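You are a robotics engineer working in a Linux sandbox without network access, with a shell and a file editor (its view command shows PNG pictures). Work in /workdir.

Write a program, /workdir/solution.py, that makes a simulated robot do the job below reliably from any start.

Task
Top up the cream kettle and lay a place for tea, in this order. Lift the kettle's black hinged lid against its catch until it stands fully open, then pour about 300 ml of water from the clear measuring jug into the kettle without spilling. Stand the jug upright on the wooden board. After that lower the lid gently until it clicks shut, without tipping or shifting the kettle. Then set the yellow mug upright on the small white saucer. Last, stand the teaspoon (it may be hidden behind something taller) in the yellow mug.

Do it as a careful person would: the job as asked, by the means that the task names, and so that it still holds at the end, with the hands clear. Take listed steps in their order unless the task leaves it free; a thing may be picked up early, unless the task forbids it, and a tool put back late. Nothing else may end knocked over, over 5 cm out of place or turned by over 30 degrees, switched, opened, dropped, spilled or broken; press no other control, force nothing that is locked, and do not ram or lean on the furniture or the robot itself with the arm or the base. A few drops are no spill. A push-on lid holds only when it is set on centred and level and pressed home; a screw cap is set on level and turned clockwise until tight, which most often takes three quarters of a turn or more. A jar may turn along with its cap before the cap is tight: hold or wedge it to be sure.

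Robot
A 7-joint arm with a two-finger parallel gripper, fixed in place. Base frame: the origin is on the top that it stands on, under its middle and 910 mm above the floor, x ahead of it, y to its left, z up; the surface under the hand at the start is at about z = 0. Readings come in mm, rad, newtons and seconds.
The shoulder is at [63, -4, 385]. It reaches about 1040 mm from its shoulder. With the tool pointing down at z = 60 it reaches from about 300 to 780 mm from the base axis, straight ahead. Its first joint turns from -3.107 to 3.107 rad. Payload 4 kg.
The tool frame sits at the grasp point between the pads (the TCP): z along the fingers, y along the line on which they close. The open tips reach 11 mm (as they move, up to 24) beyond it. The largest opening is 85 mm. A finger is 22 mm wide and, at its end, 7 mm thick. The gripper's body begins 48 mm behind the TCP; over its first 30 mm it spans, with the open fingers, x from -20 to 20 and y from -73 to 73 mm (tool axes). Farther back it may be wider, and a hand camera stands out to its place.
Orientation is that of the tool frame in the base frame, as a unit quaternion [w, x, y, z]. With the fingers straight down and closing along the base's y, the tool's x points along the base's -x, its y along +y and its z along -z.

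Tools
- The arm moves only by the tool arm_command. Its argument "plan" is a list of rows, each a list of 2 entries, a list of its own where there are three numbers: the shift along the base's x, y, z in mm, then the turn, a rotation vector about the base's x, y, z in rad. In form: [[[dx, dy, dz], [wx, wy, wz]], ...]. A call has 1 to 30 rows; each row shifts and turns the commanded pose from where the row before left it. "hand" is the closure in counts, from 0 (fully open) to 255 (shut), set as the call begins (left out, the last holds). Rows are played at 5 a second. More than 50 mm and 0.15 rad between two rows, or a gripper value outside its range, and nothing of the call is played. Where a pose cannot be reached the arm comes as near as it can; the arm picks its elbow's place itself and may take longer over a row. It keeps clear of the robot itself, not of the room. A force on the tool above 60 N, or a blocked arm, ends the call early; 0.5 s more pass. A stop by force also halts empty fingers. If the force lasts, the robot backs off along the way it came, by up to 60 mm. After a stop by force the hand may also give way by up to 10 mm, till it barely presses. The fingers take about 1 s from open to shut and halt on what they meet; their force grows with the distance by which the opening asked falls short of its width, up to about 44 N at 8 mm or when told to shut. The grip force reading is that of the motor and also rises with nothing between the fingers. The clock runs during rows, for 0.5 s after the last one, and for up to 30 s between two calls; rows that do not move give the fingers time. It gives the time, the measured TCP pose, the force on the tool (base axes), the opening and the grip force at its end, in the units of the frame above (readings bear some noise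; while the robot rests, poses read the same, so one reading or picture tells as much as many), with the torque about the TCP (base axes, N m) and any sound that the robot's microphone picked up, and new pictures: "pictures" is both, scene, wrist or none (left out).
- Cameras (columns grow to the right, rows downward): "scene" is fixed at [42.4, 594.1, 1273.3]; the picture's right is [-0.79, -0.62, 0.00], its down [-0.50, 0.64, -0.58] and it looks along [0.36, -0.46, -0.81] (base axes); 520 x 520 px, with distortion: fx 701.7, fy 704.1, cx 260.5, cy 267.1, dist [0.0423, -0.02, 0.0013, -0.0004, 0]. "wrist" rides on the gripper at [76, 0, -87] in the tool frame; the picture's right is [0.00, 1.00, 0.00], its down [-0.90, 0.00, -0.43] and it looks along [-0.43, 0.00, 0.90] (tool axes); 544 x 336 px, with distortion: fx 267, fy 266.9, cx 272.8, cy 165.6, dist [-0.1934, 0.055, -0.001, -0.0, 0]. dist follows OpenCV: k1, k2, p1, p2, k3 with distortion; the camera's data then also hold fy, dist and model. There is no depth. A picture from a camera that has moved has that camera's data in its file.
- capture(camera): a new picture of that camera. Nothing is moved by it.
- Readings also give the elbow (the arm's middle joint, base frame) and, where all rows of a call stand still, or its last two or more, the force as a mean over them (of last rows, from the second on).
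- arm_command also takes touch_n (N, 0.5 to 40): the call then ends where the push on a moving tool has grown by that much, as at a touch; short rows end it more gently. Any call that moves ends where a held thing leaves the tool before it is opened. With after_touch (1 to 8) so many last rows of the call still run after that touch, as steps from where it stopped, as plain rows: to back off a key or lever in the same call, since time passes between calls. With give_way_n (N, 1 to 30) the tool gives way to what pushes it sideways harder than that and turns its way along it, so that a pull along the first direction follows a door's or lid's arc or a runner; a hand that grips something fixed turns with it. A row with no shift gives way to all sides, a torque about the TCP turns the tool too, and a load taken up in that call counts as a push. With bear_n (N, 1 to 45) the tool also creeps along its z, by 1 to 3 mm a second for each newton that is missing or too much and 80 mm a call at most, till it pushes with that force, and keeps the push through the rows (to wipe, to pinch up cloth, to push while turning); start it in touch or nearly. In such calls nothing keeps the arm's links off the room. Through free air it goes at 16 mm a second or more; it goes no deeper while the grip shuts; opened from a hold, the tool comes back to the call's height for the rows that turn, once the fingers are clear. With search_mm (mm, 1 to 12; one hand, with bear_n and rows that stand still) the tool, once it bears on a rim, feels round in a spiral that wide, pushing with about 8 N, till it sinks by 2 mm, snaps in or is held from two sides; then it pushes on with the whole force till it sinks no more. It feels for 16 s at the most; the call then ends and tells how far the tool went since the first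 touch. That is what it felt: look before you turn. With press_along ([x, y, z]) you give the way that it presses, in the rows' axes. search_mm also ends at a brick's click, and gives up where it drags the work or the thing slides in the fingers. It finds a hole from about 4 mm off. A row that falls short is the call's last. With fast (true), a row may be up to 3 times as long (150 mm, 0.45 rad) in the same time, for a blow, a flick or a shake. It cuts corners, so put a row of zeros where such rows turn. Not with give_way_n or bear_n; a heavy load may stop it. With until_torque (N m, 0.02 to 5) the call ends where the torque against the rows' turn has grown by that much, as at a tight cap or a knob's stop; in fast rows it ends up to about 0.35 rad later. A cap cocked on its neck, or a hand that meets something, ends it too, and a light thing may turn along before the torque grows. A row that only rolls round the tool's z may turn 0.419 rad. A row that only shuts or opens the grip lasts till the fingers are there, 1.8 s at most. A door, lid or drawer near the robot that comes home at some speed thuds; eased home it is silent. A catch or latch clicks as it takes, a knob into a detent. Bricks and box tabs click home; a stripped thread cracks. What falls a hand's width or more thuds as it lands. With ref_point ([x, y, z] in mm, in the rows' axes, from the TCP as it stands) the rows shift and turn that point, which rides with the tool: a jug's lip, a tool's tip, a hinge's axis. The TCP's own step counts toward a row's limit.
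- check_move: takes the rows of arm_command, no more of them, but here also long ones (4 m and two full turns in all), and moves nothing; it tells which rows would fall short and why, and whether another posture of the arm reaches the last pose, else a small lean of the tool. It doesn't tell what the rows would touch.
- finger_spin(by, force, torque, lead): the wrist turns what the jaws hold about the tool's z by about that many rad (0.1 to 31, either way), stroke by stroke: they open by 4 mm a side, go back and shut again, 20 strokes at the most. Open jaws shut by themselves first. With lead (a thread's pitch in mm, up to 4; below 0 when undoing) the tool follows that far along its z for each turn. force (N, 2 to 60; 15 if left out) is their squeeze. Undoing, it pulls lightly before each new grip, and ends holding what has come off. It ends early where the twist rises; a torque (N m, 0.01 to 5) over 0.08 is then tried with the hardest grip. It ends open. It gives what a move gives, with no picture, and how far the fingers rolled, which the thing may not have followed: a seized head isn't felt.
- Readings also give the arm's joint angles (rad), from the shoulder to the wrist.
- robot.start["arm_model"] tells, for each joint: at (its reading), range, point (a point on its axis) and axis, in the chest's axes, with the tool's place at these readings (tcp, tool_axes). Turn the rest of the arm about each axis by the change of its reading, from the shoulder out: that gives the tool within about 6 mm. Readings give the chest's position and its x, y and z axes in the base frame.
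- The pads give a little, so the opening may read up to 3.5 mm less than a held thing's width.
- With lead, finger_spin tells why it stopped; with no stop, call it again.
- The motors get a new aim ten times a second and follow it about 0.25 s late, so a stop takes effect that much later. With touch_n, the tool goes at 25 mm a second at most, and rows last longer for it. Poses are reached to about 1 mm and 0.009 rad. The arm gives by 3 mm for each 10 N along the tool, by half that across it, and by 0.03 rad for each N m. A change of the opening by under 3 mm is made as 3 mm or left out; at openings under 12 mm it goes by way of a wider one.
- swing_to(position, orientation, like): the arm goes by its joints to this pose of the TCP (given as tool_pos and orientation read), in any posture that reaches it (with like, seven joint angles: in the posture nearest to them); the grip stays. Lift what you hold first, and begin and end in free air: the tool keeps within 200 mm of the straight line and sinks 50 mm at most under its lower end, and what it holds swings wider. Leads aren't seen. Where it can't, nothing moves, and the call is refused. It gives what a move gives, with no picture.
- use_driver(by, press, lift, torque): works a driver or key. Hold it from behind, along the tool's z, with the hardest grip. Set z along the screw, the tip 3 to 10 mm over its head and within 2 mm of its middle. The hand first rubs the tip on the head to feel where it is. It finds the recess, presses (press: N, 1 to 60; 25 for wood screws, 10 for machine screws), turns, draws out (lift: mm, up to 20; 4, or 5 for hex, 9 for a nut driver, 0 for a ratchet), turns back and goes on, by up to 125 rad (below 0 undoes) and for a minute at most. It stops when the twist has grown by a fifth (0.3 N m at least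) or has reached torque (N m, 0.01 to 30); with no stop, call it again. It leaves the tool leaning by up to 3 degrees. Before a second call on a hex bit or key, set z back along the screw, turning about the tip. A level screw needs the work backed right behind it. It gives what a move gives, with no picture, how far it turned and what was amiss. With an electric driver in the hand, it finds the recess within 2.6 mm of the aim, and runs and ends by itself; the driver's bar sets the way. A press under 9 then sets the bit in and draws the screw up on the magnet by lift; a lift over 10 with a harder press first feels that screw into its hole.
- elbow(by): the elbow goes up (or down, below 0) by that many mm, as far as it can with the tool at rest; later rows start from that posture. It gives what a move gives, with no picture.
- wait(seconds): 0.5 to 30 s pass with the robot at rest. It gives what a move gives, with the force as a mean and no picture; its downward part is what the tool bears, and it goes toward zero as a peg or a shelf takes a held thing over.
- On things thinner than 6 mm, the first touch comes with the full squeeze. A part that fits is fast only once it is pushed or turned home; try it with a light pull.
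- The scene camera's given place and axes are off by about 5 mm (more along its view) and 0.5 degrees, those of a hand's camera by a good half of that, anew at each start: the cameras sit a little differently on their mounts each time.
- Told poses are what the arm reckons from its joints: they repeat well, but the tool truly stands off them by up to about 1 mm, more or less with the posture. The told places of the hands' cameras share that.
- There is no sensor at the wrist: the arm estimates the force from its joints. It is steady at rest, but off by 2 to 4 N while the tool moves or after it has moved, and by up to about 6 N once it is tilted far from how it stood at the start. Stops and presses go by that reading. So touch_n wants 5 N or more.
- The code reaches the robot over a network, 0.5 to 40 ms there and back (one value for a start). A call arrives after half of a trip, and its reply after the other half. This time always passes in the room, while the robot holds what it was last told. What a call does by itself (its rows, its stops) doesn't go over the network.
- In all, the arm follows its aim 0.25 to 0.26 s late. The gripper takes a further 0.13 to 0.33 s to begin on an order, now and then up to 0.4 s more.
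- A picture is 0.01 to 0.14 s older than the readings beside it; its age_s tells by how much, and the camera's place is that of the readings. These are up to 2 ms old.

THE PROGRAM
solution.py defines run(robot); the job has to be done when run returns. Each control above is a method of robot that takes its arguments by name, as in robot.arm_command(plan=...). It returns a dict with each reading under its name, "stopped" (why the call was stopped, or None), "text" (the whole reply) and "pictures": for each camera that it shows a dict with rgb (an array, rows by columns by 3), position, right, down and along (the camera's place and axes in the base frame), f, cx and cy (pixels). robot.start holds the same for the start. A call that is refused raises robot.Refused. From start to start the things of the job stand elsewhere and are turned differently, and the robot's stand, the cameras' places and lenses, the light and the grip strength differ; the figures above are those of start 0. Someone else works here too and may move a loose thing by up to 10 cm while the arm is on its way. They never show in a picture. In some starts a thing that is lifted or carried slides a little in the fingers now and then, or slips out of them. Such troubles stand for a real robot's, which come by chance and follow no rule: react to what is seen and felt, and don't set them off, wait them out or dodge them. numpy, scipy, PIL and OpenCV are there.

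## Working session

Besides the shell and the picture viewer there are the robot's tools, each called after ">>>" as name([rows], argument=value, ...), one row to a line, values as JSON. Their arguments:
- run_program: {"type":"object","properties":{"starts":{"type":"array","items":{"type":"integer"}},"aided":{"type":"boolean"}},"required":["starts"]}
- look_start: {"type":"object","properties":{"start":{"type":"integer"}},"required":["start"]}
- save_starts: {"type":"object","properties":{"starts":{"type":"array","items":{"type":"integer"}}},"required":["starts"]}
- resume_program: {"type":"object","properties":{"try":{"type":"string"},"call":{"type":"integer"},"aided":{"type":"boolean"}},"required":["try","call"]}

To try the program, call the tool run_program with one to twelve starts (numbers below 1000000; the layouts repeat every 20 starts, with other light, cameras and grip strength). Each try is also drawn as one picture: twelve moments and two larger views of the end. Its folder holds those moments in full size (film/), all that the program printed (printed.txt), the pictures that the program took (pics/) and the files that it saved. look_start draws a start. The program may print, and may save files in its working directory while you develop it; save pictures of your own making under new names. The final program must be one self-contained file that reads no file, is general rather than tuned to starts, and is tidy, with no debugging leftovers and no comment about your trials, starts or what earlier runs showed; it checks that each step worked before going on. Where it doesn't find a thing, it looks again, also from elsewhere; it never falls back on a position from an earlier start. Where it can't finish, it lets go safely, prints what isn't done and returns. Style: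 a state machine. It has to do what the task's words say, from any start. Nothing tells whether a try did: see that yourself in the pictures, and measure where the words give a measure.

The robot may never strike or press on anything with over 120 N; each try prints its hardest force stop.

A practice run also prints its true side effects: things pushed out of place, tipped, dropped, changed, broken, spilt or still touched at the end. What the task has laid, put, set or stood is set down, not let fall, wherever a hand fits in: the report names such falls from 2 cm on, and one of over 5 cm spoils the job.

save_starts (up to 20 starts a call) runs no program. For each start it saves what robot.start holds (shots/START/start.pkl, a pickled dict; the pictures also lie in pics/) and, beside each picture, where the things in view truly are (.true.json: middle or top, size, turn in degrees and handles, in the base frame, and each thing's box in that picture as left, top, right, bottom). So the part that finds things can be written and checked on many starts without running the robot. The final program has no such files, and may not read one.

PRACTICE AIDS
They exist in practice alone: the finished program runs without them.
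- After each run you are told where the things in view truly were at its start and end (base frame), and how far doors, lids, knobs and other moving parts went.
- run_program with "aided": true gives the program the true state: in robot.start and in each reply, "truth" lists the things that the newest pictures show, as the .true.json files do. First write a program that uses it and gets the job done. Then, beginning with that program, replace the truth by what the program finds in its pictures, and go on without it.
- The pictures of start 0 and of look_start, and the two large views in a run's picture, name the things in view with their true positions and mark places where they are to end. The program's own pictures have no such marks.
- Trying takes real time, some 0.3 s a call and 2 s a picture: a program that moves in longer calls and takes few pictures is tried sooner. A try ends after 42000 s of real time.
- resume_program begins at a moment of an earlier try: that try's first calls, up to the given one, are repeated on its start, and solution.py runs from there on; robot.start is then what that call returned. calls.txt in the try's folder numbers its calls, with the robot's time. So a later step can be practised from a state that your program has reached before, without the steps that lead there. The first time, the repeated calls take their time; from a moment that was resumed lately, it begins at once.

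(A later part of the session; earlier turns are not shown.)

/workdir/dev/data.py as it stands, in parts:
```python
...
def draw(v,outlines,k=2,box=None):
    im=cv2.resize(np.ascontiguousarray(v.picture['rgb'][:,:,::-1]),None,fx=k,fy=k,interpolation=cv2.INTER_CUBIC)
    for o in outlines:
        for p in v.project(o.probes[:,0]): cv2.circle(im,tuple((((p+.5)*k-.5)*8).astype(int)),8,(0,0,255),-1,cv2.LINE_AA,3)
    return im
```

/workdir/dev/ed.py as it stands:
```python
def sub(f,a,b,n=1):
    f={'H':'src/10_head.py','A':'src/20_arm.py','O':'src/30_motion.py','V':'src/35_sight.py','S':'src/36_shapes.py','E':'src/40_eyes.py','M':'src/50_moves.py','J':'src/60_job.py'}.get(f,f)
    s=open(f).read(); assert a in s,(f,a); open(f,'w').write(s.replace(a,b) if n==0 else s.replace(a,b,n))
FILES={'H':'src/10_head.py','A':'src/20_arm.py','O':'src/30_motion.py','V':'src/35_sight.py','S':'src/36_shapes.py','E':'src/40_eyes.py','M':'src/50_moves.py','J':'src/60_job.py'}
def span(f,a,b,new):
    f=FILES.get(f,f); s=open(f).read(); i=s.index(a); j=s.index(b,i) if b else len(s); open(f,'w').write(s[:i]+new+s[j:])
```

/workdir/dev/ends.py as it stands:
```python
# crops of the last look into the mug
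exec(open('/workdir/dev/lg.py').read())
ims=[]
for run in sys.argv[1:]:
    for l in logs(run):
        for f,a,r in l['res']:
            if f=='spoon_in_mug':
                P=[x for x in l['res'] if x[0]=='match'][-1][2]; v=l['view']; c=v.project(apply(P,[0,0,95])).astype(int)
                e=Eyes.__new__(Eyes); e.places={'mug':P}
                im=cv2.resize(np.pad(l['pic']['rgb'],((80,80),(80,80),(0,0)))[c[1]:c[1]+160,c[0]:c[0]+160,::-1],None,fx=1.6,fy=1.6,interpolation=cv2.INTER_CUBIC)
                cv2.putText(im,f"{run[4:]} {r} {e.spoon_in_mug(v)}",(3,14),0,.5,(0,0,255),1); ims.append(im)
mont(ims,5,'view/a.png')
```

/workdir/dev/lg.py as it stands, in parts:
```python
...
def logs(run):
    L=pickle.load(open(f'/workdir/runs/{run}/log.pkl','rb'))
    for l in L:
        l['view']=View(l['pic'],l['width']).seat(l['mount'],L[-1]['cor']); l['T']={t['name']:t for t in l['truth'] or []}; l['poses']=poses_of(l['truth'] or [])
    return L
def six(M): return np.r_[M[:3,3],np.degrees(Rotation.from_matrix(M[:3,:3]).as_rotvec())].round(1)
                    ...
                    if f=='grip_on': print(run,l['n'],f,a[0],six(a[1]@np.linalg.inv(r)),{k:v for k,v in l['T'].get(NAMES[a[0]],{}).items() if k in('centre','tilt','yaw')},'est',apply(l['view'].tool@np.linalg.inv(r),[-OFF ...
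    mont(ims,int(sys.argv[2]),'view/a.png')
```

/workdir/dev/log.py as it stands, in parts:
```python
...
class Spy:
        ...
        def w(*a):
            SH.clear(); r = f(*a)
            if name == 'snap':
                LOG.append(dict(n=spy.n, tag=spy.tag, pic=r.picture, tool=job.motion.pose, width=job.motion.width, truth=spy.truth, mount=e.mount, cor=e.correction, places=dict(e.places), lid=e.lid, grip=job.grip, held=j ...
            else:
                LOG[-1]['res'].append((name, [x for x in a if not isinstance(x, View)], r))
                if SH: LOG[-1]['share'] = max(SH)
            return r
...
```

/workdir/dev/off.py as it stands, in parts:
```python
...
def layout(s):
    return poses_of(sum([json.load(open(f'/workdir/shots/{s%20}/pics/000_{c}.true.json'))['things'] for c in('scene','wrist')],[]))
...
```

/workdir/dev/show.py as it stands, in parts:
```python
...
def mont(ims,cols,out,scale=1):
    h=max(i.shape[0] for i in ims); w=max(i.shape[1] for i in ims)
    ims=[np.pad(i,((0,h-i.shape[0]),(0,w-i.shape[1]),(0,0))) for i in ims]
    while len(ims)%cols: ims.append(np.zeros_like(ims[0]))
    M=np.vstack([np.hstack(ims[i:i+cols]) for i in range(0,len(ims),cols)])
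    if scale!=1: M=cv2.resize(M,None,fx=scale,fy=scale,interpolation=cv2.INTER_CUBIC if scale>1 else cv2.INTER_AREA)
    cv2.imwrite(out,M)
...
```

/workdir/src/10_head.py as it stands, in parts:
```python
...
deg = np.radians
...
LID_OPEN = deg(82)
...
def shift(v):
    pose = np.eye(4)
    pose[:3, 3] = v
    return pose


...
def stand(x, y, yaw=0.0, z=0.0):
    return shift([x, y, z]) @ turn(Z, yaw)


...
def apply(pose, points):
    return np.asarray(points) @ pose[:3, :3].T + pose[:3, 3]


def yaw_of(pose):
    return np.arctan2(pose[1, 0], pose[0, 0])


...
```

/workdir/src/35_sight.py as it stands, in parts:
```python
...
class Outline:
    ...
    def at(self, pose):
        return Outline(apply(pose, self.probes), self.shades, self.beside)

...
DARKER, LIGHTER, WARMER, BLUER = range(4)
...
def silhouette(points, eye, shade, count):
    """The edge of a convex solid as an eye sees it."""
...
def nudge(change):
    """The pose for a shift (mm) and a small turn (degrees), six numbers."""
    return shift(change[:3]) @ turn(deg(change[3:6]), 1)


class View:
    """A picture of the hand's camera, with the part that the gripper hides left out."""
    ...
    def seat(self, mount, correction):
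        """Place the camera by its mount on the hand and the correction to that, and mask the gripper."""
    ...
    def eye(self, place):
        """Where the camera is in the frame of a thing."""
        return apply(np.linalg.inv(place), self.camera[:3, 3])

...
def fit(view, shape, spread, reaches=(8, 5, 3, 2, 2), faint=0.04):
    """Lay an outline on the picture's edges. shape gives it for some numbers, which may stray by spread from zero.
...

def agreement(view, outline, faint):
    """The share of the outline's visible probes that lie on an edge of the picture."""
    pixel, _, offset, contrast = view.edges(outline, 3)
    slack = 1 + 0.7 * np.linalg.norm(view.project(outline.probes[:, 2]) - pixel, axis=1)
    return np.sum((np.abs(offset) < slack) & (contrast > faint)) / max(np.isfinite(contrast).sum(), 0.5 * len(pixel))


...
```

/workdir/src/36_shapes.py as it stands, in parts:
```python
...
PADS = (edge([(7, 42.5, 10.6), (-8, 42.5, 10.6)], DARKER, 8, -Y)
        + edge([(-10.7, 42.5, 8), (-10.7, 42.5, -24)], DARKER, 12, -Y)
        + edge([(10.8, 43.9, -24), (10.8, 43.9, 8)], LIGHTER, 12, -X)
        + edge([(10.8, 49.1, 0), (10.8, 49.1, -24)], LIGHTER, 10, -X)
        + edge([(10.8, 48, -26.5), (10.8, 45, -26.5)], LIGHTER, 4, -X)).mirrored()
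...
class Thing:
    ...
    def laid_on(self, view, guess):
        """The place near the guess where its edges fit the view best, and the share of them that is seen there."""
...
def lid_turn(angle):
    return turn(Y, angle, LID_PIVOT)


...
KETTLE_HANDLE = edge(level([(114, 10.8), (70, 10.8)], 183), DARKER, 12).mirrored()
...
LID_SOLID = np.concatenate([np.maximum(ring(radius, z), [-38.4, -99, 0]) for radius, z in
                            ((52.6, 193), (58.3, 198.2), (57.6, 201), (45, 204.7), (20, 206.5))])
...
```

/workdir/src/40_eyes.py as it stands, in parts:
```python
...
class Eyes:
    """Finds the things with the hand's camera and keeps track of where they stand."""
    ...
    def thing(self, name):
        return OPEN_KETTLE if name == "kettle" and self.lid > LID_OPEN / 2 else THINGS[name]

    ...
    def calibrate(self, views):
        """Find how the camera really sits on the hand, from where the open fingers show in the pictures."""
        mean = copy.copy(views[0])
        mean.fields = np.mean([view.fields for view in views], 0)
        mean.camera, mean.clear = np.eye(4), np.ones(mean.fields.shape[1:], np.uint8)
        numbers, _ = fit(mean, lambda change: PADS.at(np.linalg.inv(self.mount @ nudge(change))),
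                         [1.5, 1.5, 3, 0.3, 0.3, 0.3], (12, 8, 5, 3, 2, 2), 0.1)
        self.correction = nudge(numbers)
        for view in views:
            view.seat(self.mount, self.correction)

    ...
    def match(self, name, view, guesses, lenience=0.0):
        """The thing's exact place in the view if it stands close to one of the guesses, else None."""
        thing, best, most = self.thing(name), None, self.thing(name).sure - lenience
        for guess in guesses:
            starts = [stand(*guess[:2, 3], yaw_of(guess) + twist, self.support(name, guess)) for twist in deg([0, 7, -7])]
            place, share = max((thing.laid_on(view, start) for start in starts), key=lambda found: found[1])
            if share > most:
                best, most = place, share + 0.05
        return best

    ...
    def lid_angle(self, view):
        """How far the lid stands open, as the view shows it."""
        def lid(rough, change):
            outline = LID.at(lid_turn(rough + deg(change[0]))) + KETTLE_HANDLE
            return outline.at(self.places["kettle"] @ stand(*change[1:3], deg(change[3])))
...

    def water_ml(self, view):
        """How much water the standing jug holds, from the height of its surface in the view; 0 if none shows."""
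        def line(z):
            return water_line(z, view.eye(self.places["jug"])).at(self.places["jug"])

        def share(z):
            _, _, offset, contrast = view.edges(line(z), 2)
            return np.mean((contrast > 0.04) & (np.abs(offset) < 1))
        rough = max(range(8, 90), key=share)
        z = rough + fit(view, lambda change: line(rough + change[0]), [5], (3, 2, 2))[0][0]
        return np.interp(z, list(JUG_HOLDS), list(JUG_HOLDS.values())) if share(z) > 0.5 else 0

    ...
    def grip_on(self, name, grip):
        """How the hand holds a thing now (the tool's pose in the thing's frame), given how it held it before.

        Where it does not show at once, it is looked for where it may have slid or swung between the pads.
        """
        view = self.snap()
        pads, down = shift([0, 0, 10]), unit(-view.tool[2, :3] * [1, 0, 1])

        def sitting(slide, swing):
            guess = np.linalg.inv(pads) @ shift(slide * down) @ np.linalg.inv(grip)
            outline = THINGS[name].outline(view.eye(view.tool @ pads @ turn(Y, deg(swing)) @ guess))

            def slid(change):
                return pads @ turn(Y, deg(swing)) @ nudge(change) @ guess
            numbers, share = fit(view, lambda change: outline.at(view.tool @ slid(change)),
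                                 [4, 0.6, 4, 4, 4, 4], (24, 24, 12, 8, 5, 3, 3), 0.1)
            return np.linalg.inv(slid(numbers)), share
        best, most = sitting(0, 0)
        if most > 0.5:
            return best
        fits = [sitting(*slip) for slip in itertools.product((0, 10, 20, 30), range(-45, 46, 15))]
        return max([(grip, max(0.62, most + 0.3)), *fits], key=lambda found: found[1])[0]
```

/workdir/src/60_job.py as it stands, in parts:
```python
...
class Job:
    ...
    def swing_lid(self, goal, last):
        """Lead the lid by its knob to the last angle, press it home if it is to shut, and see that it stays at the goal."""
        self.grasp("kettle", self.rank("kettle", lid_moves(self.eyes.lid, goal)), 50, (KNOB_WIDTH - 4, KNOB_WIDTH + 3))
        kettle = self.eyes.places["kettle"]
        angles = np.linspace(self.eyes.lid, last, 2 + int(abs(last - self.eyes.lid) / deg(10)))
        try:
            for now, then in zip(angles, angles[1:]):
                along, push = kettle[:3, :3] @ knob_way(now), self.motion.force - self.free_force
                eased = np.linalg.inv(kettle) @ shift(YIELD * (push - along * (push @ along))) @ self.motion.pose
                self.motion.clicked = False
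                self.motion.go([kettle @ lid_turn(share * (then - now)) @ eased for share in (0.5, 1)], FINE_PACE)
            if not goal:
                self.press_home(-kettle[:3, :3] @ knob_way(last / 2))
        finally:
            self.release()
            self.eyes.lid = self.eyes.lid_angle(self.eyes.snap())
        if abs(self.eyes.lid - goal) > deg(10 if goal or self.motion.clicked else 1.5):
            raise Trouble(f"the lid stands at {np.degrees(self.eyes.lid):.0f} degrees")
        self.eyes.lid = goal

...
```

```bash
cd /workdir && export OMP_NUM_THREADS=1 OPENBLAS_NUM_THREADS=1; cat > /tmp/cal.py <<'E'
exec(open('/workdir/dev/lg.py').read())
import time
def meanview(V):
    m=copy.copy(V[0]); m.fields=np.mean([v.fields for v in V],0); m.camera,m.clear=np.eye(4),np.ones(m.fields.shape[1:],np.uint8); return m
for run in sys.argv[1:]:
    L=logs(run); mount=L[0]['mount']; m=meanview([l['view'] for l in L[:5]])
    t=time.time()
    x0,q0=fit(m,lambda c:PADS.at(np.linalg.inv(mount@nudge(c))),[1.5,1.5,3,.3,.3,.3],(12,8,5,3,2,2),.1)
    R=[]
    for s in itertools.product((-4,0,4),(-4,0,4),(-6,0,6)):
        s=np.r_[s,0,0,0]
        x,q=fit(m,lambda c:PADS.at(np.linalg.inv(mount@nudge(s+c))),[3,3,5,.3,.3,.3],(10,6,4,2,2),.1)
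        R.append((q,s+x))
    R.sort(key=lambda r:-r[0])
    n=sum(np.linalg.norm(r[1][:3]-R[0][1][:3])<1 for r in R)
    other=[r for r in R if np.linalg.norm(r[1][:3]-R[0][1][:3])>1.5]
    print(run[4:],x0.round(1),round(q0,2),'|',R[0][1].round(1),round(R[0][0],2),n,'| 2nd',other and (other[0][1][:3].round(1),round(other[0][0],2)),round(time.time()-t,1))
E
python3 /tmp/cal.py $(ls runs | grep -E '^01[5-9]')
```

```text
start0 [ 0.3  1.2  2.  -0.1  0.  -0.1] 0.99 | [ 0.2  1.2  2.  -0.1  0.1 -0.1] 0.99 17 | 2nd (array([1.4, 0.7, 0.6]), np.float64(0.64)) 0.3
start12 [ 2.1 -0.5 -4.7  0.   0.2 -0.2] 1.0 | [ 2.4 -0.5 -4.7 -0.   0.1 -0.1] 0.99 14 | 2nd (array([ 0.2,  1.4, -0.5]), np.float64(0.51)) 0.3
start21 [ 1.1  0.8  1.1  0.  -0.1 -0.5] 0.99 | [ 1.1  0.8  1.1 -0.  -0.1 -0.5] 0.99 22 | 2nd (array([-2.8,  2.3, 11.1]), np.float64(0.5)) 0.3
start23 [-2.7  2.2 -1.6 -0.2 -0.2 -0.1] 0.99 | [-3.1  2.2 -1.6 -0.2 -0.1 -0.1] 0.99 18 | 2nd (array([1.3, 3.6, 9.2]), np.float64(0.47)) 0.3
start27 [ 0.9  0.3  5.   0.  -0.  -0.3] 1.0 | [ 0.9  0.3  5.  -0.  -0.  -0.3] 1.0 19 | 2nd (array([0. , 0. , 2.8]), np.float64(0.55)) 0.3
start31 [ 0.7  3.  -4.9 -0.2  0.2  0.1] 0.99 | [ 0.6  3.2 -5.  -0.1  0.2  0.1] 0.99 19 | 2nd (array([-3.1,  4.8,  5.8]), np.float64(0.65)) 0.3
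start41 [-0.5 -3.  -1.6  0.2 -0.1 -0.1] 1.0 | [-0.7 -3.3 -1.5  0.   0.  -0.2] 1.0 11 | 2nd (array([ 1.8, -1.6,  2.6]), np.float64(0.58)) 0.3
start43 [-0.4  1.   3.7 -0.   0.1  0.2] 1.0 | [-0.6  1.   3.7 -0.1  0.2  0.1] 1.0 21 | 2nd (array([0.4, 0.8, 2.1]), np.float64(0.58)) 0.3
start47 [ 0.6 -1.8  2.4  0.1  0.1  0.1] 1.0 | [ 0.6 -2.   2.5  0.   0.1  0.1] 1.0 15 | 2nd (array([ 0.1, -0.6,  1.5]), np.float64(0.78)) 0.3
start51 [-0.2  0.7  0.3 -0.1 -0.  -0.1] 1.0 | [-0.4  0.7  0.3 -0.1  0.1 -0.1] 1.0 17 | 2nd (array([-4.1,  2.5, 10.4]), np.float64(0.62)) 0.3
start40 [ 1.7 -1.2 -3.6  0.1  0.2  0. ] 1.0 | [ 1.9 -1.4 -3.6  0.   0.1  0.1] 1.0 13 | 2nd (array([-0.5, -0.9,  3.3]), np.float64(0.51)) 0.3
start42 [-0.4  0.2  0.1  0.  -0.1 -0.1] 0.99 | [-0.5  0.1  0.2 -0.  -0.  -0.1] 0.99 18 | 2nd (array([-2.6,  1. ,  5.6]), np.float64(0.59)) 0.3
start52 [ 2.8  0.  -4.2  0.   0.2 -0.2] 0.99 | [ 3.1 -0.  -4.2  0.   0.1 -0.1] 0.99 12 | 2nd (array([ 3.1, -4.5,  5.4]), np.float64(0.59)) 0.3
start54 [-1.1  0.9 -1.9 -0.1 -0.  -0. ] 0.99 | [-1.3  0.9 -1.9 -0.1  0.  -0.1] 0.99 17 | 2nd (array([-3.2,  2.7,  2. ]), np.float64(0.54)) 0.3
start55 [ 0.5  0.9  0.9 -0.1  0.1 -0. ] 1.0 | [ 0.4  0.8  0.9 -0.1  0.2 -0.1] 1.0 21 | 2nd (array([ 0.4, -0.5,  3.8]), np.float64(0.77)) 0.3
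start71 [ 0.6  1.7  3.8 -0.1  0.1  0.1] 1.0 | [ 0.5  1.7  3.8 -0.1  0.1  0.1] 1.0 18 | 2nd (array([-0.4,  1.2,  2.4]), np.float64(0.68)) 0.3
start44 [-0.1  0.2 -0.5  0.   0.2  0.1] 0.99 | [-0.3  0.1 -0.5 -0.   0.3  0.1] 0.99 20 | 2nd (array([ 0.2,  3.3, -7.1]), np.float64(0.59)) 0.3
start45 [-2.8  6.6  2.4 -0.3 -0.2 -0. ] 0.99 | [-3.3  7.   2.3 -0.1  0.  -0.1] 0.99 8 | 2nd (array([-2.2,  6.5,  0.8]), np.float64(0.6)) 0.3
start46 [ 2.8  1.7  2.  -0.   0.2 -0.1] 1.0 | [ 3.   1.8  2.  -0.   0.2 -0. ] 1.0 18 | 2nd (array([2.2, 1.5, 0.2]), np.float64(0.54)) 0.3
start48 [-0.4  0.3 -0.6  0.  -0.1 -0.1] 1.0 | [-0.6  0.3 -0.6 -0.   0.  -0.1] 1.0 19 | 2nd (array([-2.9,  0.9,  5.8]), np.float64(0.55)) 0.3
start49 [ 1.2  1.3  2.2 -0.   0.1 -0. ] 0.99 | [ 1.1  1.3  2.2 -0.   0.2 -0.1] 0.99 23 | 2nd (array([ 0.4, -0.7,  3.4]), np.float64(0.48)) 0.3
start62 [-1.5  0.3  2.8 -0.1 -0.1  0.1] 1.0 | [-1.8  0.3  2.8 -0.1  0.   0.1] 1.0 15 | 2nd (array([-1.8,  3.5, -3.7]), np.float64(0.6)) 0.3
```

```bash
cd /workdir && export OMP_NUM_THREADS=1 OPENBLAS_NUM_THREADS=1; cat > /tmp/e1.py <<'E'
exec(open('dev/ed.py').read())
sub('E','''        numbers, _ = fit(mean, lambda change: PADS.at(np.linalg.inv(self.mount @ nudge(change))),
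                         [1.5, 1.5, 3, 0.3, 0.3, 0.3], (12, 8, 5, 3, 2, 2), 0.1)
        self.correction = nudge(numbers)
''','''
        def refined(rough):
            numbers, share = fit(mean, lambda change: PADS.at(np.linalg.inv(self.mount @ rough @ nudge(change))),
                                 [3, 3, 5, 0.3, 0.3, 0.3], (10, 6, 4, 2, 2), 0.1)
            return rough @ nudge(numbers), share
        self.correction = best_of(refined(shift(offset)) for offset in itertools.product(range(-8, 9, 4), repeat=3))[0]
''')
sub('V','''def agreement(view''','''def best_of(fits):
    """Of some pairs of a result and its share of edges, the one with the greatest share."""
    return max(fits, key=lambda found: found[1])


def agreement(view''')
sub('E','max((thing.laid_on(view, start) for start in starts), key=lambda found: found[1])','best_of(thing.laid_on(view, start) for start in starts)')
sub('E','max([(grip, max(0.62, most + 0.3)), *fits], key=lambda found: found[1])[0]','best_of([(grip, max(0.62, most + 0.3)), *fits])[0]')
E
python3 /tmp/e1.py; cat > /tmp/cal2.py <<'E'
exec(open('/workdir/dev/lg.py').read())
import time
for run in sys.argv[1:]:
    L=logs(run); e=Eyes.__new__(Eyes); e.mount=L[0]['mount']; t=time.time()
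    V=[l['view'] for l in L[:5]]; e.calibrate(V); t=time.time()-t
    T=layout(int(run.split('start')[1])); seen={}
    for l in L:
        for f,a,r in l['res']:
            if f=='match' and r is not None and 'locate' in l['tag'] and a[0] not in seen:
                v=View(l['pic'],l['width']).seat(e.mount,e.correction); e.places=l['places']; e.lid=l['lid']
                p=e.match(a[0],v,[r]); seen[a[0]]=(p-T[a[0]])[:2,3] if p is not None else np.array([99,99])
    print(run[4:],six(e.correction),round(t,1),' '.join(f"{k[:2]}{np.round(v).astype(int).tolist()}" for k,v in seen.items()))
E
python3 /tmp/cal2.py $(ls runs | grep -E '^01[5-9]')
```

```text
start0 [ 0.2  1.2  2.  -0.1  0.1 -0.1] 1.4 bo[1, -2] ju[0, -1] ke[1, -1] sa[0, -1] mu[-1, 0] sp[0, -1]
start12 [ 2.4 -0.6 -4.6 -0.1  0.1 -0.1] 1.5 bo[1, -2] ju[0, 0] ke[0, -2] sa[0, -1] mu[-1, -1] sp[1, -2]
start21 [ 1.1  0.7  1.1 -0.1 -0.1 -0.5] 1.4 bo[-1, 0] ju[1, -1] ke[-1, 0]
start23 [-3.2  2.3 -1.6 -0.1  0.  -0.2] 1.4 bo[1, 1] ju[-1, 1] ke[0, 2] sa[1, 0] mu[-1, 0] sp[-1, 1]
start27 [ 0.9  0.2  5.  -0.1 -0.  -0.3] 1.6 bo[1, 1] ju[0, 0] ke[1, 1]
start31 [ 0.6  3.2 -5.  -0.1  0.2  0.1] 1.6 bo[0, -2] ju[1, -1] ke[0, -1]
start41 [-0.9 -3.3 -1.5 -0.   0.1 -0.2] 1.5 bo[0, -3] ju[2, -2] ke[0, -2] sa[0, -3] mu[0, -1] sp[0, -2]
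start43 [-0.6  0.9  3.7 -0.1  0.2  0.1] 1.4 bo[0, -1] ju[1, 1] ke[1, 0] sa[1, -1] mu[0, -1] sp[0, -1]
start47 [ 0.6 -2.1  2.5 -0.   0.1  0.1] 1.5 bo[-1, -1] ju[-1, -1] ke[-1, -2] sa[-1, 0] mu[-1, 1] sp[0, 0]
start51 [-0.4  0.7  0.3 -0.1  0.1 -0.1] 1.4 bo[2, 2] ju[0, -1] ke[1, 2]
start40 [ 1.7 -1.4 -3.6  0.   0.2  0. ] 1.4 bo[0, -2] ju[0, -3] ke[-1, -2] sa[-1, -1] mu[-1, 0] sp[0, -1]
start42 [-0.7  0.1  0.2 -0.   0.  -0.1] 1.3 bo[1, 0] ju[2, -2] ke[1, -2] sa[1, -2] mu[-1, -1] sp[1, 0]
start52 [ 3.1 -0.1 -4.2 -0.   0.1 -0.1] 1.4 bo[2, 1] ju[0, 2] ke[0, 0] sa[2, 1] mu[0, 1] sp[0, 2]
start54 [-1.5  0.9 -1.9 -0.1  0.1 -0.1] 1.4 bo[0, -1] ju[0, -1] ke[1, 0] sa[1, 0] mu[-1, 0] sp[0, -1]
start55 [ 0.4  0.8  0.9 -0.1  0.2 -0.1] 1.6 bo[2, -1] ju[1, 0] ke[1, -1] sa[1, -1] mu[1, -1] sp[1, 0]
start71 [ 0.5  1.6  3.8 -0.2  0.1  0.1] 1.7 bo[0, 0] ju[0, -1] ke[0, 1] sa[0, 0] mu[-1, 1] sp[0, -1]
start44 [-0.3  0.  -0.5 -0.1  0.3  0.1] 1.8 bo[-1, 1] ju[-1, -2] ke[-1, -1] sa[-1, 1] mu[0, 2] sp[-2, 0]
start45 [-3.4  7.1  2.3 -0.1  0.1 -0.1] 1.8 bo[-1, 0] ju[-1, -2] ke[-2, 0] sa[-2, 1] mu[-2, 0] sp[-2, 0]
start46 [ 3.   1.8  2.  -0.   0.2 -0. ] 1.8 bo[-1, -1] ju[-2, -1] ke[-1, -2] sa[-1, 0] mu[-1, 1] sp[-2, -1]
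start48 [-0.8  0.3 -0.6  0.   0.1 -0.1] 1.7 bo[0, 1] ju[0, 1] ke[-1, 2] sa[0, 2] mu[0, 1] sp[-1, 1]
start49 [ 1.1  1.2  2.2 -0.1  0.2 -0.1] 1.8 bo[3, 1] ju[1, 2] ke[2, 1] sa[3, 0] mu[2, 1] sp[0, 2]
start62 [-1.9  0.2  2.8 -0.1  0.1  0. ] 1.6 bo[0, 0] ju[-1, -1] ke[-1, 0] sa[-1, 0] mu[-2, 0] sp[-1, 1]
```

```bash
cd /workdir && export OMP_NUM_THREADS=1 OPENBLAS_NUM_THREADS=1; cat >> dev/lg.py <<'E'
def relogs(run):
    L=logs(run); e=Eyes.__new__(Eyes); e.mount=L[0]['mount']
    e.calibrate([l['view'] for l in L[:5]])
    for l in L: l['view']=View(l['pic'],l['width']).seat(e.mount,e.correction)
    return L
def eyes_at(l):
    e=Eyes.__new__(Eyes); e.places=dict(l['places']); e.lid=l['lid']; return e
E
cat > /tmp/lid.py <<'E'
exec(open('/workdir/dev/lg.py').read())
ims=[]
for run in sys.argv[1:]:
    for l in relogs(run):
        for f,a,r in l['res']:
            if f=='lid_angle':
                K=l['places']['kettle']; v=l['view']
                o=silhouette(apply(lid_turn(r),LID_SOLID),v.eye(K),DARKER,48).at(K)
                im=draw(v,[o],1); cv2.putText(im,f"{run[4:]} {l['n']} {np.degrees(r):.1f}",(3,14),0,.5,(0,255,255),1); ims.append(cv2.resize(im,None,fx=.7,fy=.7,interpolation=cv2.INTER_AREA))
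mont(ims,4,'view/a.png')
E
python3 /tmp/lid.py 019_start44 019_start45 019_start46 019_start48 019_start49 019_start62 018_start40 018_start52
```

```text
(no output)
```

View /workdir/view/a.png

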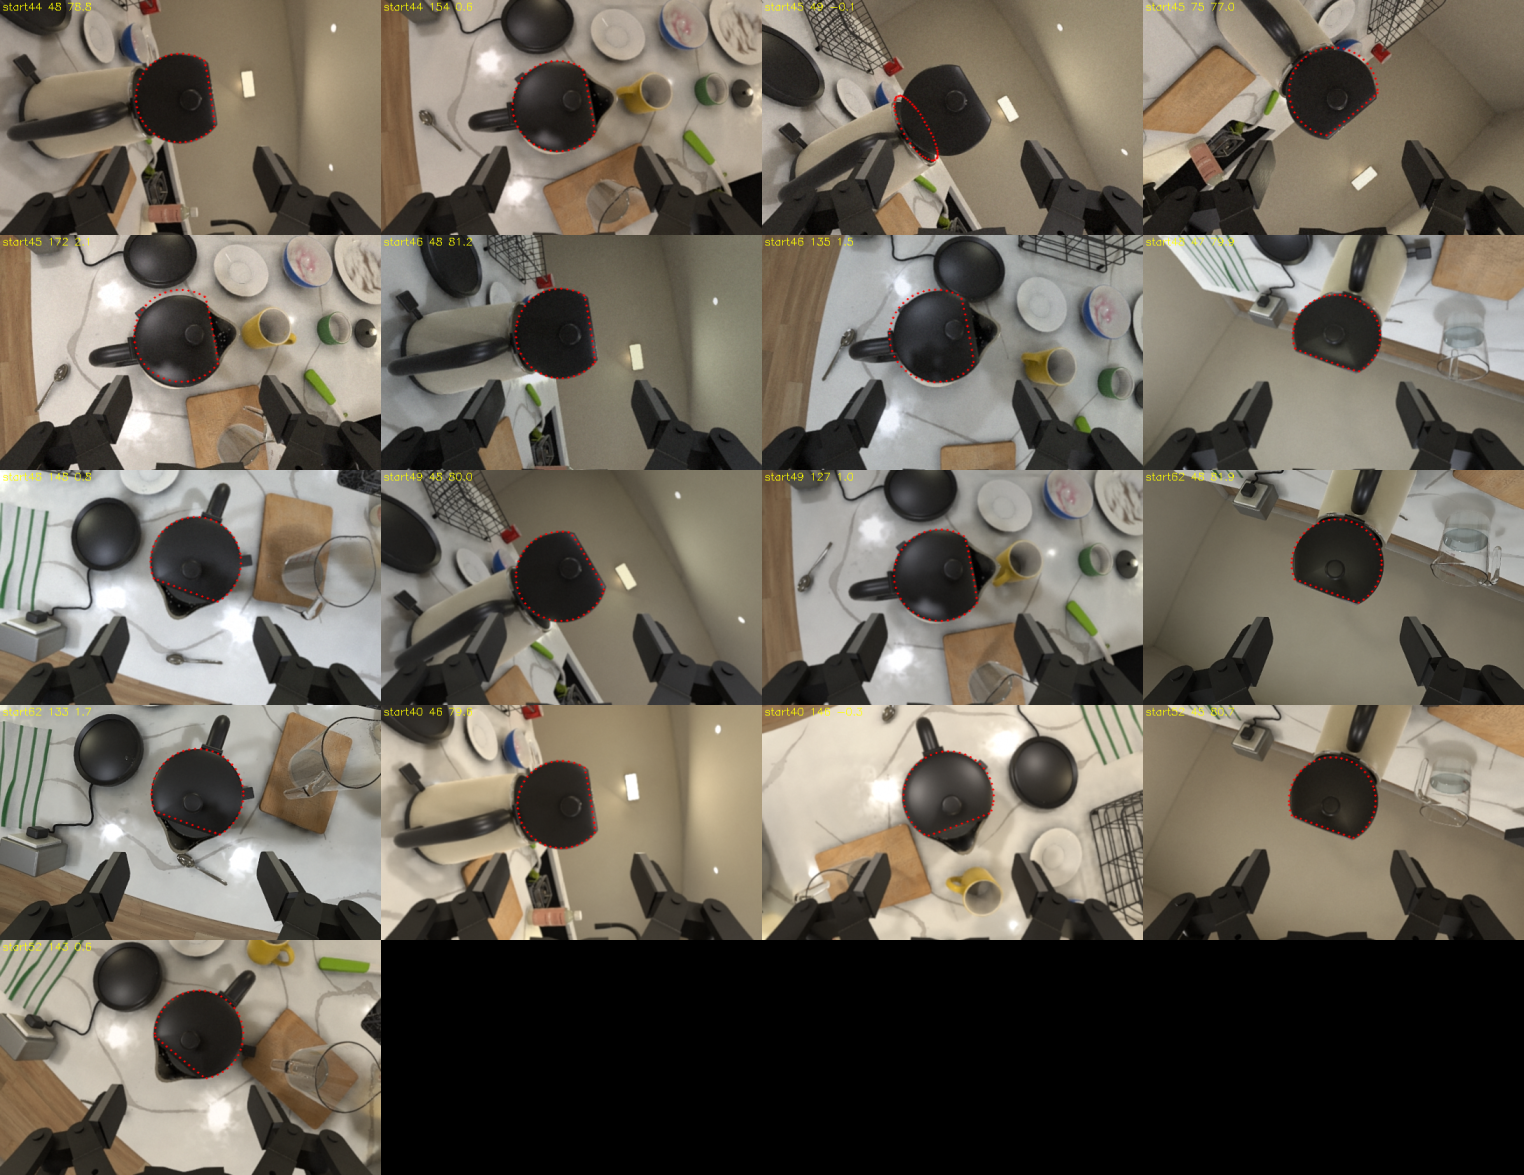

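```bash
cd /workdir && export OMP_NUM_THREADS=1 OPENBLAS_NUM_THREADS=1; cat > /tmp/lid2.py <<'E'
exec(open('/workdir/dev/lg.py').read())
for run in sys.argv[1:]:
    for l in relogs(run):
        for f,a,r in l['res']:
            if f=='lid_angle':
                K=l['places']['kettle']; v=l['view']; out=[]
                for rough in np.linspace(0,LID_OPEN,11):
                    sil=silhouette(LID_SOLID,v.eye(K@lid_turn(rough)),DARKER,48)
                    def lid(c): return (sil.at(lid_turn(rough+deg(c[0])))).at(K@stand(*c[1:3],deg(c[3])))
                    x,q=fit(v,lid,[4,3,3,2],(16,10,5,3,2),.1); out.append((np.degrees(rough)+x[0],q,x[1:]))
                b=max(out,key=lambda o:o[1]); w=max((o for o in out if abs(o[0]-b[0])>8),key=lambda o:o[1])
                print(run[4:],l['n'],f"old {np.degrees(r):.1f} new {b[0]:.1f} {b[1]:.2f} {b[2].round(1)} wrong {w[0]:.1f} {w[1]:.2f}")
E
python3 /tmp/lid2.py $(ls runs | grep -E '^01[5-9]')
```

```text
start0 43 old 81.0 new 78.4 0.88 [ 2.1  0.4 -0.2] wrong 1.3 0.38
start0 191 old 1.8 new 2.2 0.85 [-1.8  0.7 -0.3] wrong 25.9 0.54
start12 44 old 78.3 new 80.7 0.69 [ 0.2 -0.5 -0.1] wrong 71.8 0.48
start12 178 old 1.2 new 1.4 0.69 [-2.   0.9  0.1] wrong 20.0 0.42
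start21 46 old 80.9 new 83.1 0.65 [-0.4  0.5  0.7] wrong 8.6 0.35
start23 46 old 82.0 new 83.6 0.69 [-0.5  0.3  0.3] wrong 17.0 0.40
start23 175 old 1.7 new 1.7 0.67 [-2.1  0.3  0. ] wrong 17.0 0.42
start27 46 old 78.1 new 72.1 0.75 [ 3.9 -0.1 -0.2] wrong -5.5 0.40
start31 46 old 82.1 new 82.9 0.71 [ 0.2 -0.   0.4] wrong 8.0 0.38
start31 144 old 4.5 new 5.3 0.69 [ 0.1  0.1 -0. ] wrong 39.5 0.29
start31 165 old 4.8 new 6.0 0.75 [-0.1  0.1 -0.2] wrong 32.8 0.40
start31 186 old 4.9 new 5.9 0.73 [0.  0.3 0.2] wrong 37.6 0.31
start31 207 old 4.7 new 5.8 0.75 [-0.4  0.1 -0.1] wrong 34.5 0.40
start31 228 old 4.8 new 5.8 0.73 [-0.4 -0.6  0.5] wrong 37.4 0.27
start31 249 old 4.6 new 5.2 0.73 [-0.   0.2  0.3] wrong 27.7 0.35
start31 270 old 4.6 new 5.0 0.73 [-0.2 -0.1  0.3] wrong 28.6 0.33
start41 46 old 78.1 new 81.1 0.75 [ 0.4 -0.4 -0.1] wrong 6.8 0.33
start41 138 old 0.8 new 2.4 0.71 [-0.8 -0.4 -0.1] wrong 29.3 0.35
start43 46 old 79.3 new 81.0 0.71 [0.7 0.1 0.1] wrong 0.5 0.40
start43 141 old 0.6 new 0.9 0.67 [0.8 0.2 0.1] wrong 29.2 0.29
start47 46 old 82.0 new 79.8 0.75 [ 2.1 -0.  -0.3] wrong 0.7 0.38
start47 144 old 1.4 new 1.2 0.88 [-1.7 -0.4  0.4] wrong 28.6 0.54
start51 46 old 77.9 new 81.1 0.83 [ 2.4 -1.  -0.4] wrong -0.2 0.38
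start40 46 old 79.6 new 80.5 0.83 [0.9 0.  0.1] wrong 72.0 0.54
start40 146 old -0.3 new 0.1 0.85 [0.3 1.5 0.1] wrong 26.1 0.35
start42 47 old 81.5 new 82.8 0.65 [ 1.6 -1.6 -0.4] wrong 17.6 0.46
start42 129 old 1.7 new 2.0 0.67 [-1.3 -0.2  0.3] wrong 29.0 0.27
start52 45 old 80.7 new 79.3 0.65 [ 4.6 -1.6 -0.8] wrong 0.9 0.40
start52 143 old 0.6 new 0.9 0.65 [-0.8  1.3  0.4] wrong 26.3 0.44
start54 47 old 79.0 new 82.9 0.79 [-1.  -1.2 -0.3] wrong 70.0 0.56
start54 138 old 1.4 new 1.5 0.62 [-0.5  0.3 -0. ] wrong 27.9 0.44
start55 61 old 81.4 new 81.0 0.75 [ 1.9 -1.  -0.2] wrong 0.3 0.42
start55 153 old 1.7 new 2.1 0.69 [-1.   0.8  0.3] wrong 25.6 0.42
start71 47 old 79.7 new 82.9 0.79 [-2.3 -0.5  0.1] wrong 70.1 0.54
start71 158 old 2.5 new 1.7 0.75 [-2.2  0.6 -0.1] wrong 20.6 0.52
start44 48 old 78.8 new 74.8 0.79 [ 2.6  0.7 -0.3] wrong 1.9 0.42
start44 154 old 0.6 new 0.7 0.90 [ 0.4  0.6 -0.3] wrong 30.8 0.56
start45 49 old -0.1 new 76.2 0.79 [7.6 3.2 1.7] wrong -5.6 0.50
start45 75 old 77.0 new 79.3 0.83 [0.1 4.3 1.5] wrong 68.6 0.40
start45 172 old 2.1 new 1.2 0.90 [2.1 6.4 0.2] wrong 35.7 0.62
start46 48 old 81.2 new 81.3 0.88 [ 1.2 -0.1  0. ] wrong 72.0 0.71
start46 135 old 1.5 new 2.9 0.71 [-4.5  1.7 -0.2] wrong 22.4 0.44
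start48 47 old 79.9 new 82.9 0.77 [-1.1 -0.5 -0.6] wrong 68.8 0.50
start48 148 old 0.8 new 1.2 0.69 [0.1 0.4 0.4] wrong 26.9 0.38
start49 48 old 80.0 new 77.8 0.81 [2.9 0.7 0.5] wrong 52.6 0.40
start49 127 old 1.0 new 0.8 0.85 [ 1.3  0.2 -0.3] wrong 29.5 0.54
start62 48 old 81.9 new 81.7 0.69 [ 2.8 -1.6 -0.4] wrong 67.0 0.46
start62 133 old 1.7 new 1.9 0.67 [-0.4  0.5  0.2] wrong 25.7 0.40
```

```bash
cd /workdir && export OMP_NUM_THREADS=1 OPENBLAS_NUM_THREADS=1; cat > /tmp/lid2.py <<'E'
exec(open('/workdir/dev/lg.py').read())
res={}
for run in sys.argv[1:]:
    for l in relogs(run):
        for f,a,r in l['res']:
            if f=='lid_angle':
                K=l['places']['kettle']; v=l['view']
                for var in range(4):
                    out=[]
                    for rough in np.linspace(0,LID_OPEN,11):
                        sil=silhouette(LID_SOLID,v.eye(K@lid_turn(rough)),DARKER,48)
                        def lid(c):
                            o=sil.at(lid_turn(rough+deg(c[0])))
                            if var in(0,1): o=o+KETTLE_HANDLE
                            return o.at(K@stand(*c[1:3],deg(c[3])))
                        x,q=fit(v,lid,[[4,3,3,2],[4,.5,1,.5],[4,.3,1,.5],[4,.1,1,.5]][var],(16,10,5,3,2),.1); out.append((np.degrees(rough)+x[0],q,x[1:]))
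                    b=max(out,key=lambda o:o[1]); w=max((o for o in out if abs(o[0]-b[0])>15),key=lambda o:o[1])
                    res.setdefault(var,[]).append((run[9:],l['n'],b[0],b[1],w[1],'open_lid' in l['tag']))
for var,R in res.items():
    print(var,'open',[round(r[2]) for r in R if r[5]],'\n  shut',[round(float(r[2]),1) for r in R if not r[5]],'\n  margin',sorted(round(float(r[3]-r[4]),2) for r in R)[:6])
E
python3 /tmp/lid2.py $(ls runs | grep -E '^01[5-9]')
```

```text
0 open [78, 81, 83, 84, 72, 83, 81, 81, 80, 81, 78, 83, 83, 79, 83, 83, 77, 76, 82, 79, 81, 78, 82] 
  shut [1.9, 1.4, 1.7, 5.2, 6.0, 5.9, 5.8, 5.9, 5.2, 5.0, 2.4, 0.9, 1.1, 1.3, 2.1, 1.0, 1.9, 2.1, 1.7, 0.4, 1.0, 0.4, 1.2, 0.7, 1.9] 
  margin [0.07, 0.11, 0.14, 0.14, 0.14, 0.15]
1 open [81, 80, 81, 83, 78, 83, 81, 81, 80, 83, 78, 82, 84, 80, 81, 79, 79, 83, 79, 82, 81, 80, 82] 
  shut [2.2, 1.6, 0.2, 5.3, 6.0, 5.9, 5.8, 5.9, 5.1, 4.9, 2.5, 1.2, 2.3, 1.4, 2.5, 1.3, 2.6, 2.2, 3.3, 0.7, -0.5, -1.6, 1.4, 0.6, 1.8] 
  margin [0.06, 0.07, 0.14, 0.15, 0.17, 0.18]
2 open [81, 80, 81, 83, 79, 83, 81, 78, 80, 81, 78, 82, 84, 81, 82, 79, 80, 73, 79, 82, 81, 78, 83] 
  shut [2.2, 2.4, 0.1, 5.3, 6.0, 5.9, 5.9, 5.9, 5.2, 4.9, 2.8, 1.3, 2.3, 2.0, 2.8, 1.5, 2.1, 2.4, 2.7, 0.7, 33.5, -2.7, 1.3, -0.0, 2.7] 
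  margin [0.04, 0.1, 0.23, 0.25, 0.27, 0.27]
3 open [81, 80, 81, 83, 80, 83, 81, 78, 80, 81, 78, 82, 84, 81, 82, 79, 80, 72, 78, 82, 81, 78, 83] 
  shut [2.2, 2.6, 0.2, 5.3, 6.0, 5.9, 6.0, 5.9, 5.2, 4.9, 3.0, 1.3, 3.4, 1.1, 2.9, 1.6, 1.8, 2.6, 2.7, 0.7, 33.6, -2.7, 1.3, -0.1, 1.9] 
  margin [0.04, 0.06, 0.23, 0.25, 0.27, 0.27]
```

```bash
cd /workdir && export OMP_NUM_THREADS=1 OPENBLAS_NUM_THREADS=1; cat > /tmp/e2.py <<'E'
exec(open('dev/ed.py').read())
span('E','''        def lid(rough, change):''','''    def water_ml''','''        kettle = self.places["kettle"]

        def refined(rough):
            lid = silhouette(LID_SOLID, view.eye(kettle @ lid_turn(rough)), DARKER, 48)

            def outline(change):
                return (lid.at(lid_turn(rough + deg(change[0]))) + KETTLE_HANDLE).at(kettle @ stand(*change[1:3], deg(change[3])))
            numbers, share = fit(view, outline, [4, 0.8, 1.5, 0.8], (16, 10, 5, 3, 2), 0.1)
            return rough + deg(numbers[0]), share
        return best_of(map(refined, np.linspace(0, LID_OPEN, 11)))[0]

''')
sub('J','deg(10 if goal or self.motion.clicked else 1.5)','deg(10 if goal or self.motion.clicked else 3)')
E
python3 /tmp/e2.py; cat > /tmp/lid3.py <<'E'
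exec(open('/workdir/dev/lg.py').read())
o,s=[],[]
for run in sys.argv[1:]:
    for l in relogs(run):
        for f,a,r in l['res']:
            if f=='lid_angle': (o if 'open_lid' in l['tag'] else s).append(round(float(np.degrees(eyes_at(l).lid_angle(l['view']))),1))
print(o,s)
E
python3 /tmp/lid3.py $(ls runs | grep -E '^01[5-9]')
cat > /tmp/kc.py <<'E'
exec(open('/workdir/dev/lg.py').read())
# kettle estimates in each look, against the layout
for run in sys.argv[1:]:
    T=layout(int(run.split('start')[1]))['kettle']; s=''
    for l in relogs(run):
        for f,a,r in l['res']:
            if f=='match' and a[0]=='kettle' and r is not None:
                r=eyes_at(l).match('kettle',l['view'],[T],.3)
                if r is None: s+=' none'; continue
                d=np.linalg.inv(T)@r; tag=l['tag'].split('/'); k='O' if l['lid']>.7 else 'S'
                s+=f" {k}{tag[-1][:4] if 'view_from' not in tag[-1] else tag[-3][:4]}({d[0,3]:.0f},{d[1,3]:.0f},{np.degrees(yaw_of(d)):.0f})"
    print(run[9:],s)
E
python3 /tmp/kc.py $(ls runs | grep -E '^01[7-9]')
```

```text
[80.6, 79.9, 80.8, 83.2, 78.5, 83.0, 81.6, 81.7, 81.5, 82.7, 78.1, 83.0, 84.2, 79.4, 81.3, 79.2, 79.5, 82.8, 79.4, 81.3, 80.7, 80.4, 83.4] [1.9, 1.3, 1.2, 5.3, 6.0, 5.9, 5.8, 5.8, 5.1, 5.0, 2.4, 1.0, 1.5, 1.9, 2.9, 1.1, 3.5, 4.0, 3.6, 0.7, 0.7, -1.3, 1.3, 0.7, 1.9]
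41  Sloca(2,-1,0) Sgras(2,-1,-0) Oloca(2,-1,0) Oloca(2,-1,0) Orech(-2,-2,-2) Oloca(0,-2,0) Ogras(4,-2,0)
43  Sloca(0,1,0) Sgras(2,0,-0) Oloca(-0,1,-0) Oloca(-0,2,-0) Orech(0,2,-1) Oloca(-0,1,-0) Ogras(1,0,0)
47  Sloca(-2,1,0) Sgras(-2,1,-0) Oloca(-3,0,0) Oloca(-2,1,0) Orech(-3,0,0) Oloca(-1,-0,0) Ogras(0,1,-1)
51  Sloca(-0,2,0) Sgras(1,3,0) Oloca(-1,3,0) Oloca(-0,3,0) Orech(-2,0,0) Oloca(-2,0,0) Oloca(-2,-0,0) Oloca(-2,2,0)
40  Sloca(-2,1,-0) Sgras(-1,1,-0) Oloca(-2,1,-0) Oloca(-2,1,-0) Orech(-3,0,0) Oloca(-1,1,-0) Ogras(-1,1,-1)
42  Sloca(2,1,-0) Sgras(1,2,-1) Oloca(1,1,-1) Orech(1,-0,-2) Oloca(1,-1,-2) Ogras(4,-0,-0)
52  Sloca(-0,0,0) Sgras(-1,1,-0) Oloca(0,-0,-1) Oloca(-0,-0,-1) Orech(-1,-1,-2) Oloca(-0,0,-1) Ogras(1,4,-8)
54  Sloca(-0,1,0) Sgras(1,-1,-0) Oloca(0,0,-1) Oloca(1,-1,-0) Orech(-0,-3,-1) Oloca(-1,-1,-0) Ogras(2,-2,0)
55  Sloca(1,1,0) Sgras(2,-0,-0) Oloca(0,-1,-0) Oloca(-1,-1,-1) Oloca(-0,-1,-1) Orech(0,-0,-1) Oloca(0,-1,-1) Ogras(2,-2,0)
71  Sloca(-0,1,-0) Sgras(2,1,-0) Oloca(-1,0,0) Oloca(-2,0,0) Oloca(-2,1,0) Oloca(-2,1,0) Orech(-1,1,-1) Oloca(-2,1,0) Ogras(3,-2,1)
44  Sloca(-1,1,0) Sgras(-0,1,-0) Slast(-0,1,-0) Oloca(-2,2,0) Oloca(-2,1,-0) Orech(1,-1,1) Oloca(-1,-0,0) Ogras(-1,2,-1) Olast(0,2,-2)
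45  Sloca(0,2,0) Sgras(1,2,0) Slast(1,1,0) Sloca(-0,2,0) Sgras(-1,2,-0) Slast(-0,1,0) Oloca(-3,-0,2) Oloca(-3,-0,2) Orech(-5,0,2) Oloca(-5,-1,2) Ogras(-1,-0,2) Olast(-0,1,1)
46  Sloca(-2,1,0) Sgras(-1,1,-0) Slast(-1,1,0) Oloca(-2,1,-1) Orech(-1,3,-2) Oloca(-2,2,-0) Ogras(-1,-6,10) Olast(0,4,-2)
48  Sloca(-2,-1,-0) Sgras(-0,0,-1) Slast(-0,0,-1) Oloca(-2,-1,-1) Oloca(-2,-1,-1) Orech(-1,-2,0) Oloca(-2,-1,-1) Ogras(-1,3,-7) Olast(-1,-2,1)
49  Sloca(1,-2,-0) Sgras(0,-2,0) Slast(0,-2,0) Oloca(1,-2,1) Orech(0,-2,2) Oloca(-1,-3,1) Ogras(2,-1,1) Olast(2,-0,-0)
62  Sloca(-0,-1,-0) Sgras(1,0,-1) Slast(0,0,-1) Oloca(-0,-1,-1) Orech(-0,-3,-1) Oloca(-1,-2,-1) Ogras(2,-1,-3) Olast(2,-3,0)
```

```bash
cd /workdir && export OMP_NUM_THREADS=1 OPENBLAS_NUM_THREADS=1; cat > /tmp/e3.py <<'E'
exec(open('dev/ed.py').read())
sub('E','[4, 0.8, 1.5, 0.8], (16','[4, 0.4 + 2.6 * np.cos(rough), 1.5, 0.8], (16')
E
python3 /tmp/e3.py; python3 /tmp/lid3.py $(ls runs | grep -E '^01[5-9]'); python3 dev/ends.py $(ls runs | grep -E '^01[5-9]')
```

```text
[80.0, 78.1, 79.6, 83.2, 76.4, 83.0, 79.4, 81.7, 81.2, 78.3, 79.5, 81.4, 84.2, 79.5, 83.1, 79.4, 79.0, 72.3, 79.4, 80.8, 80.8, 77.2, 81.8] [1.9, 1.5, 1.7, 5.3, 6.0, 5.9, 5.8, 5.9, 5.1, 5.0, 2.4, 0.9, 1.3, 1.7, 2.0, 1.0, 3.6, 2.1, 2.1, 0.4, 0.9, 0.3, 1.3, 0.7, 1.9]
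```

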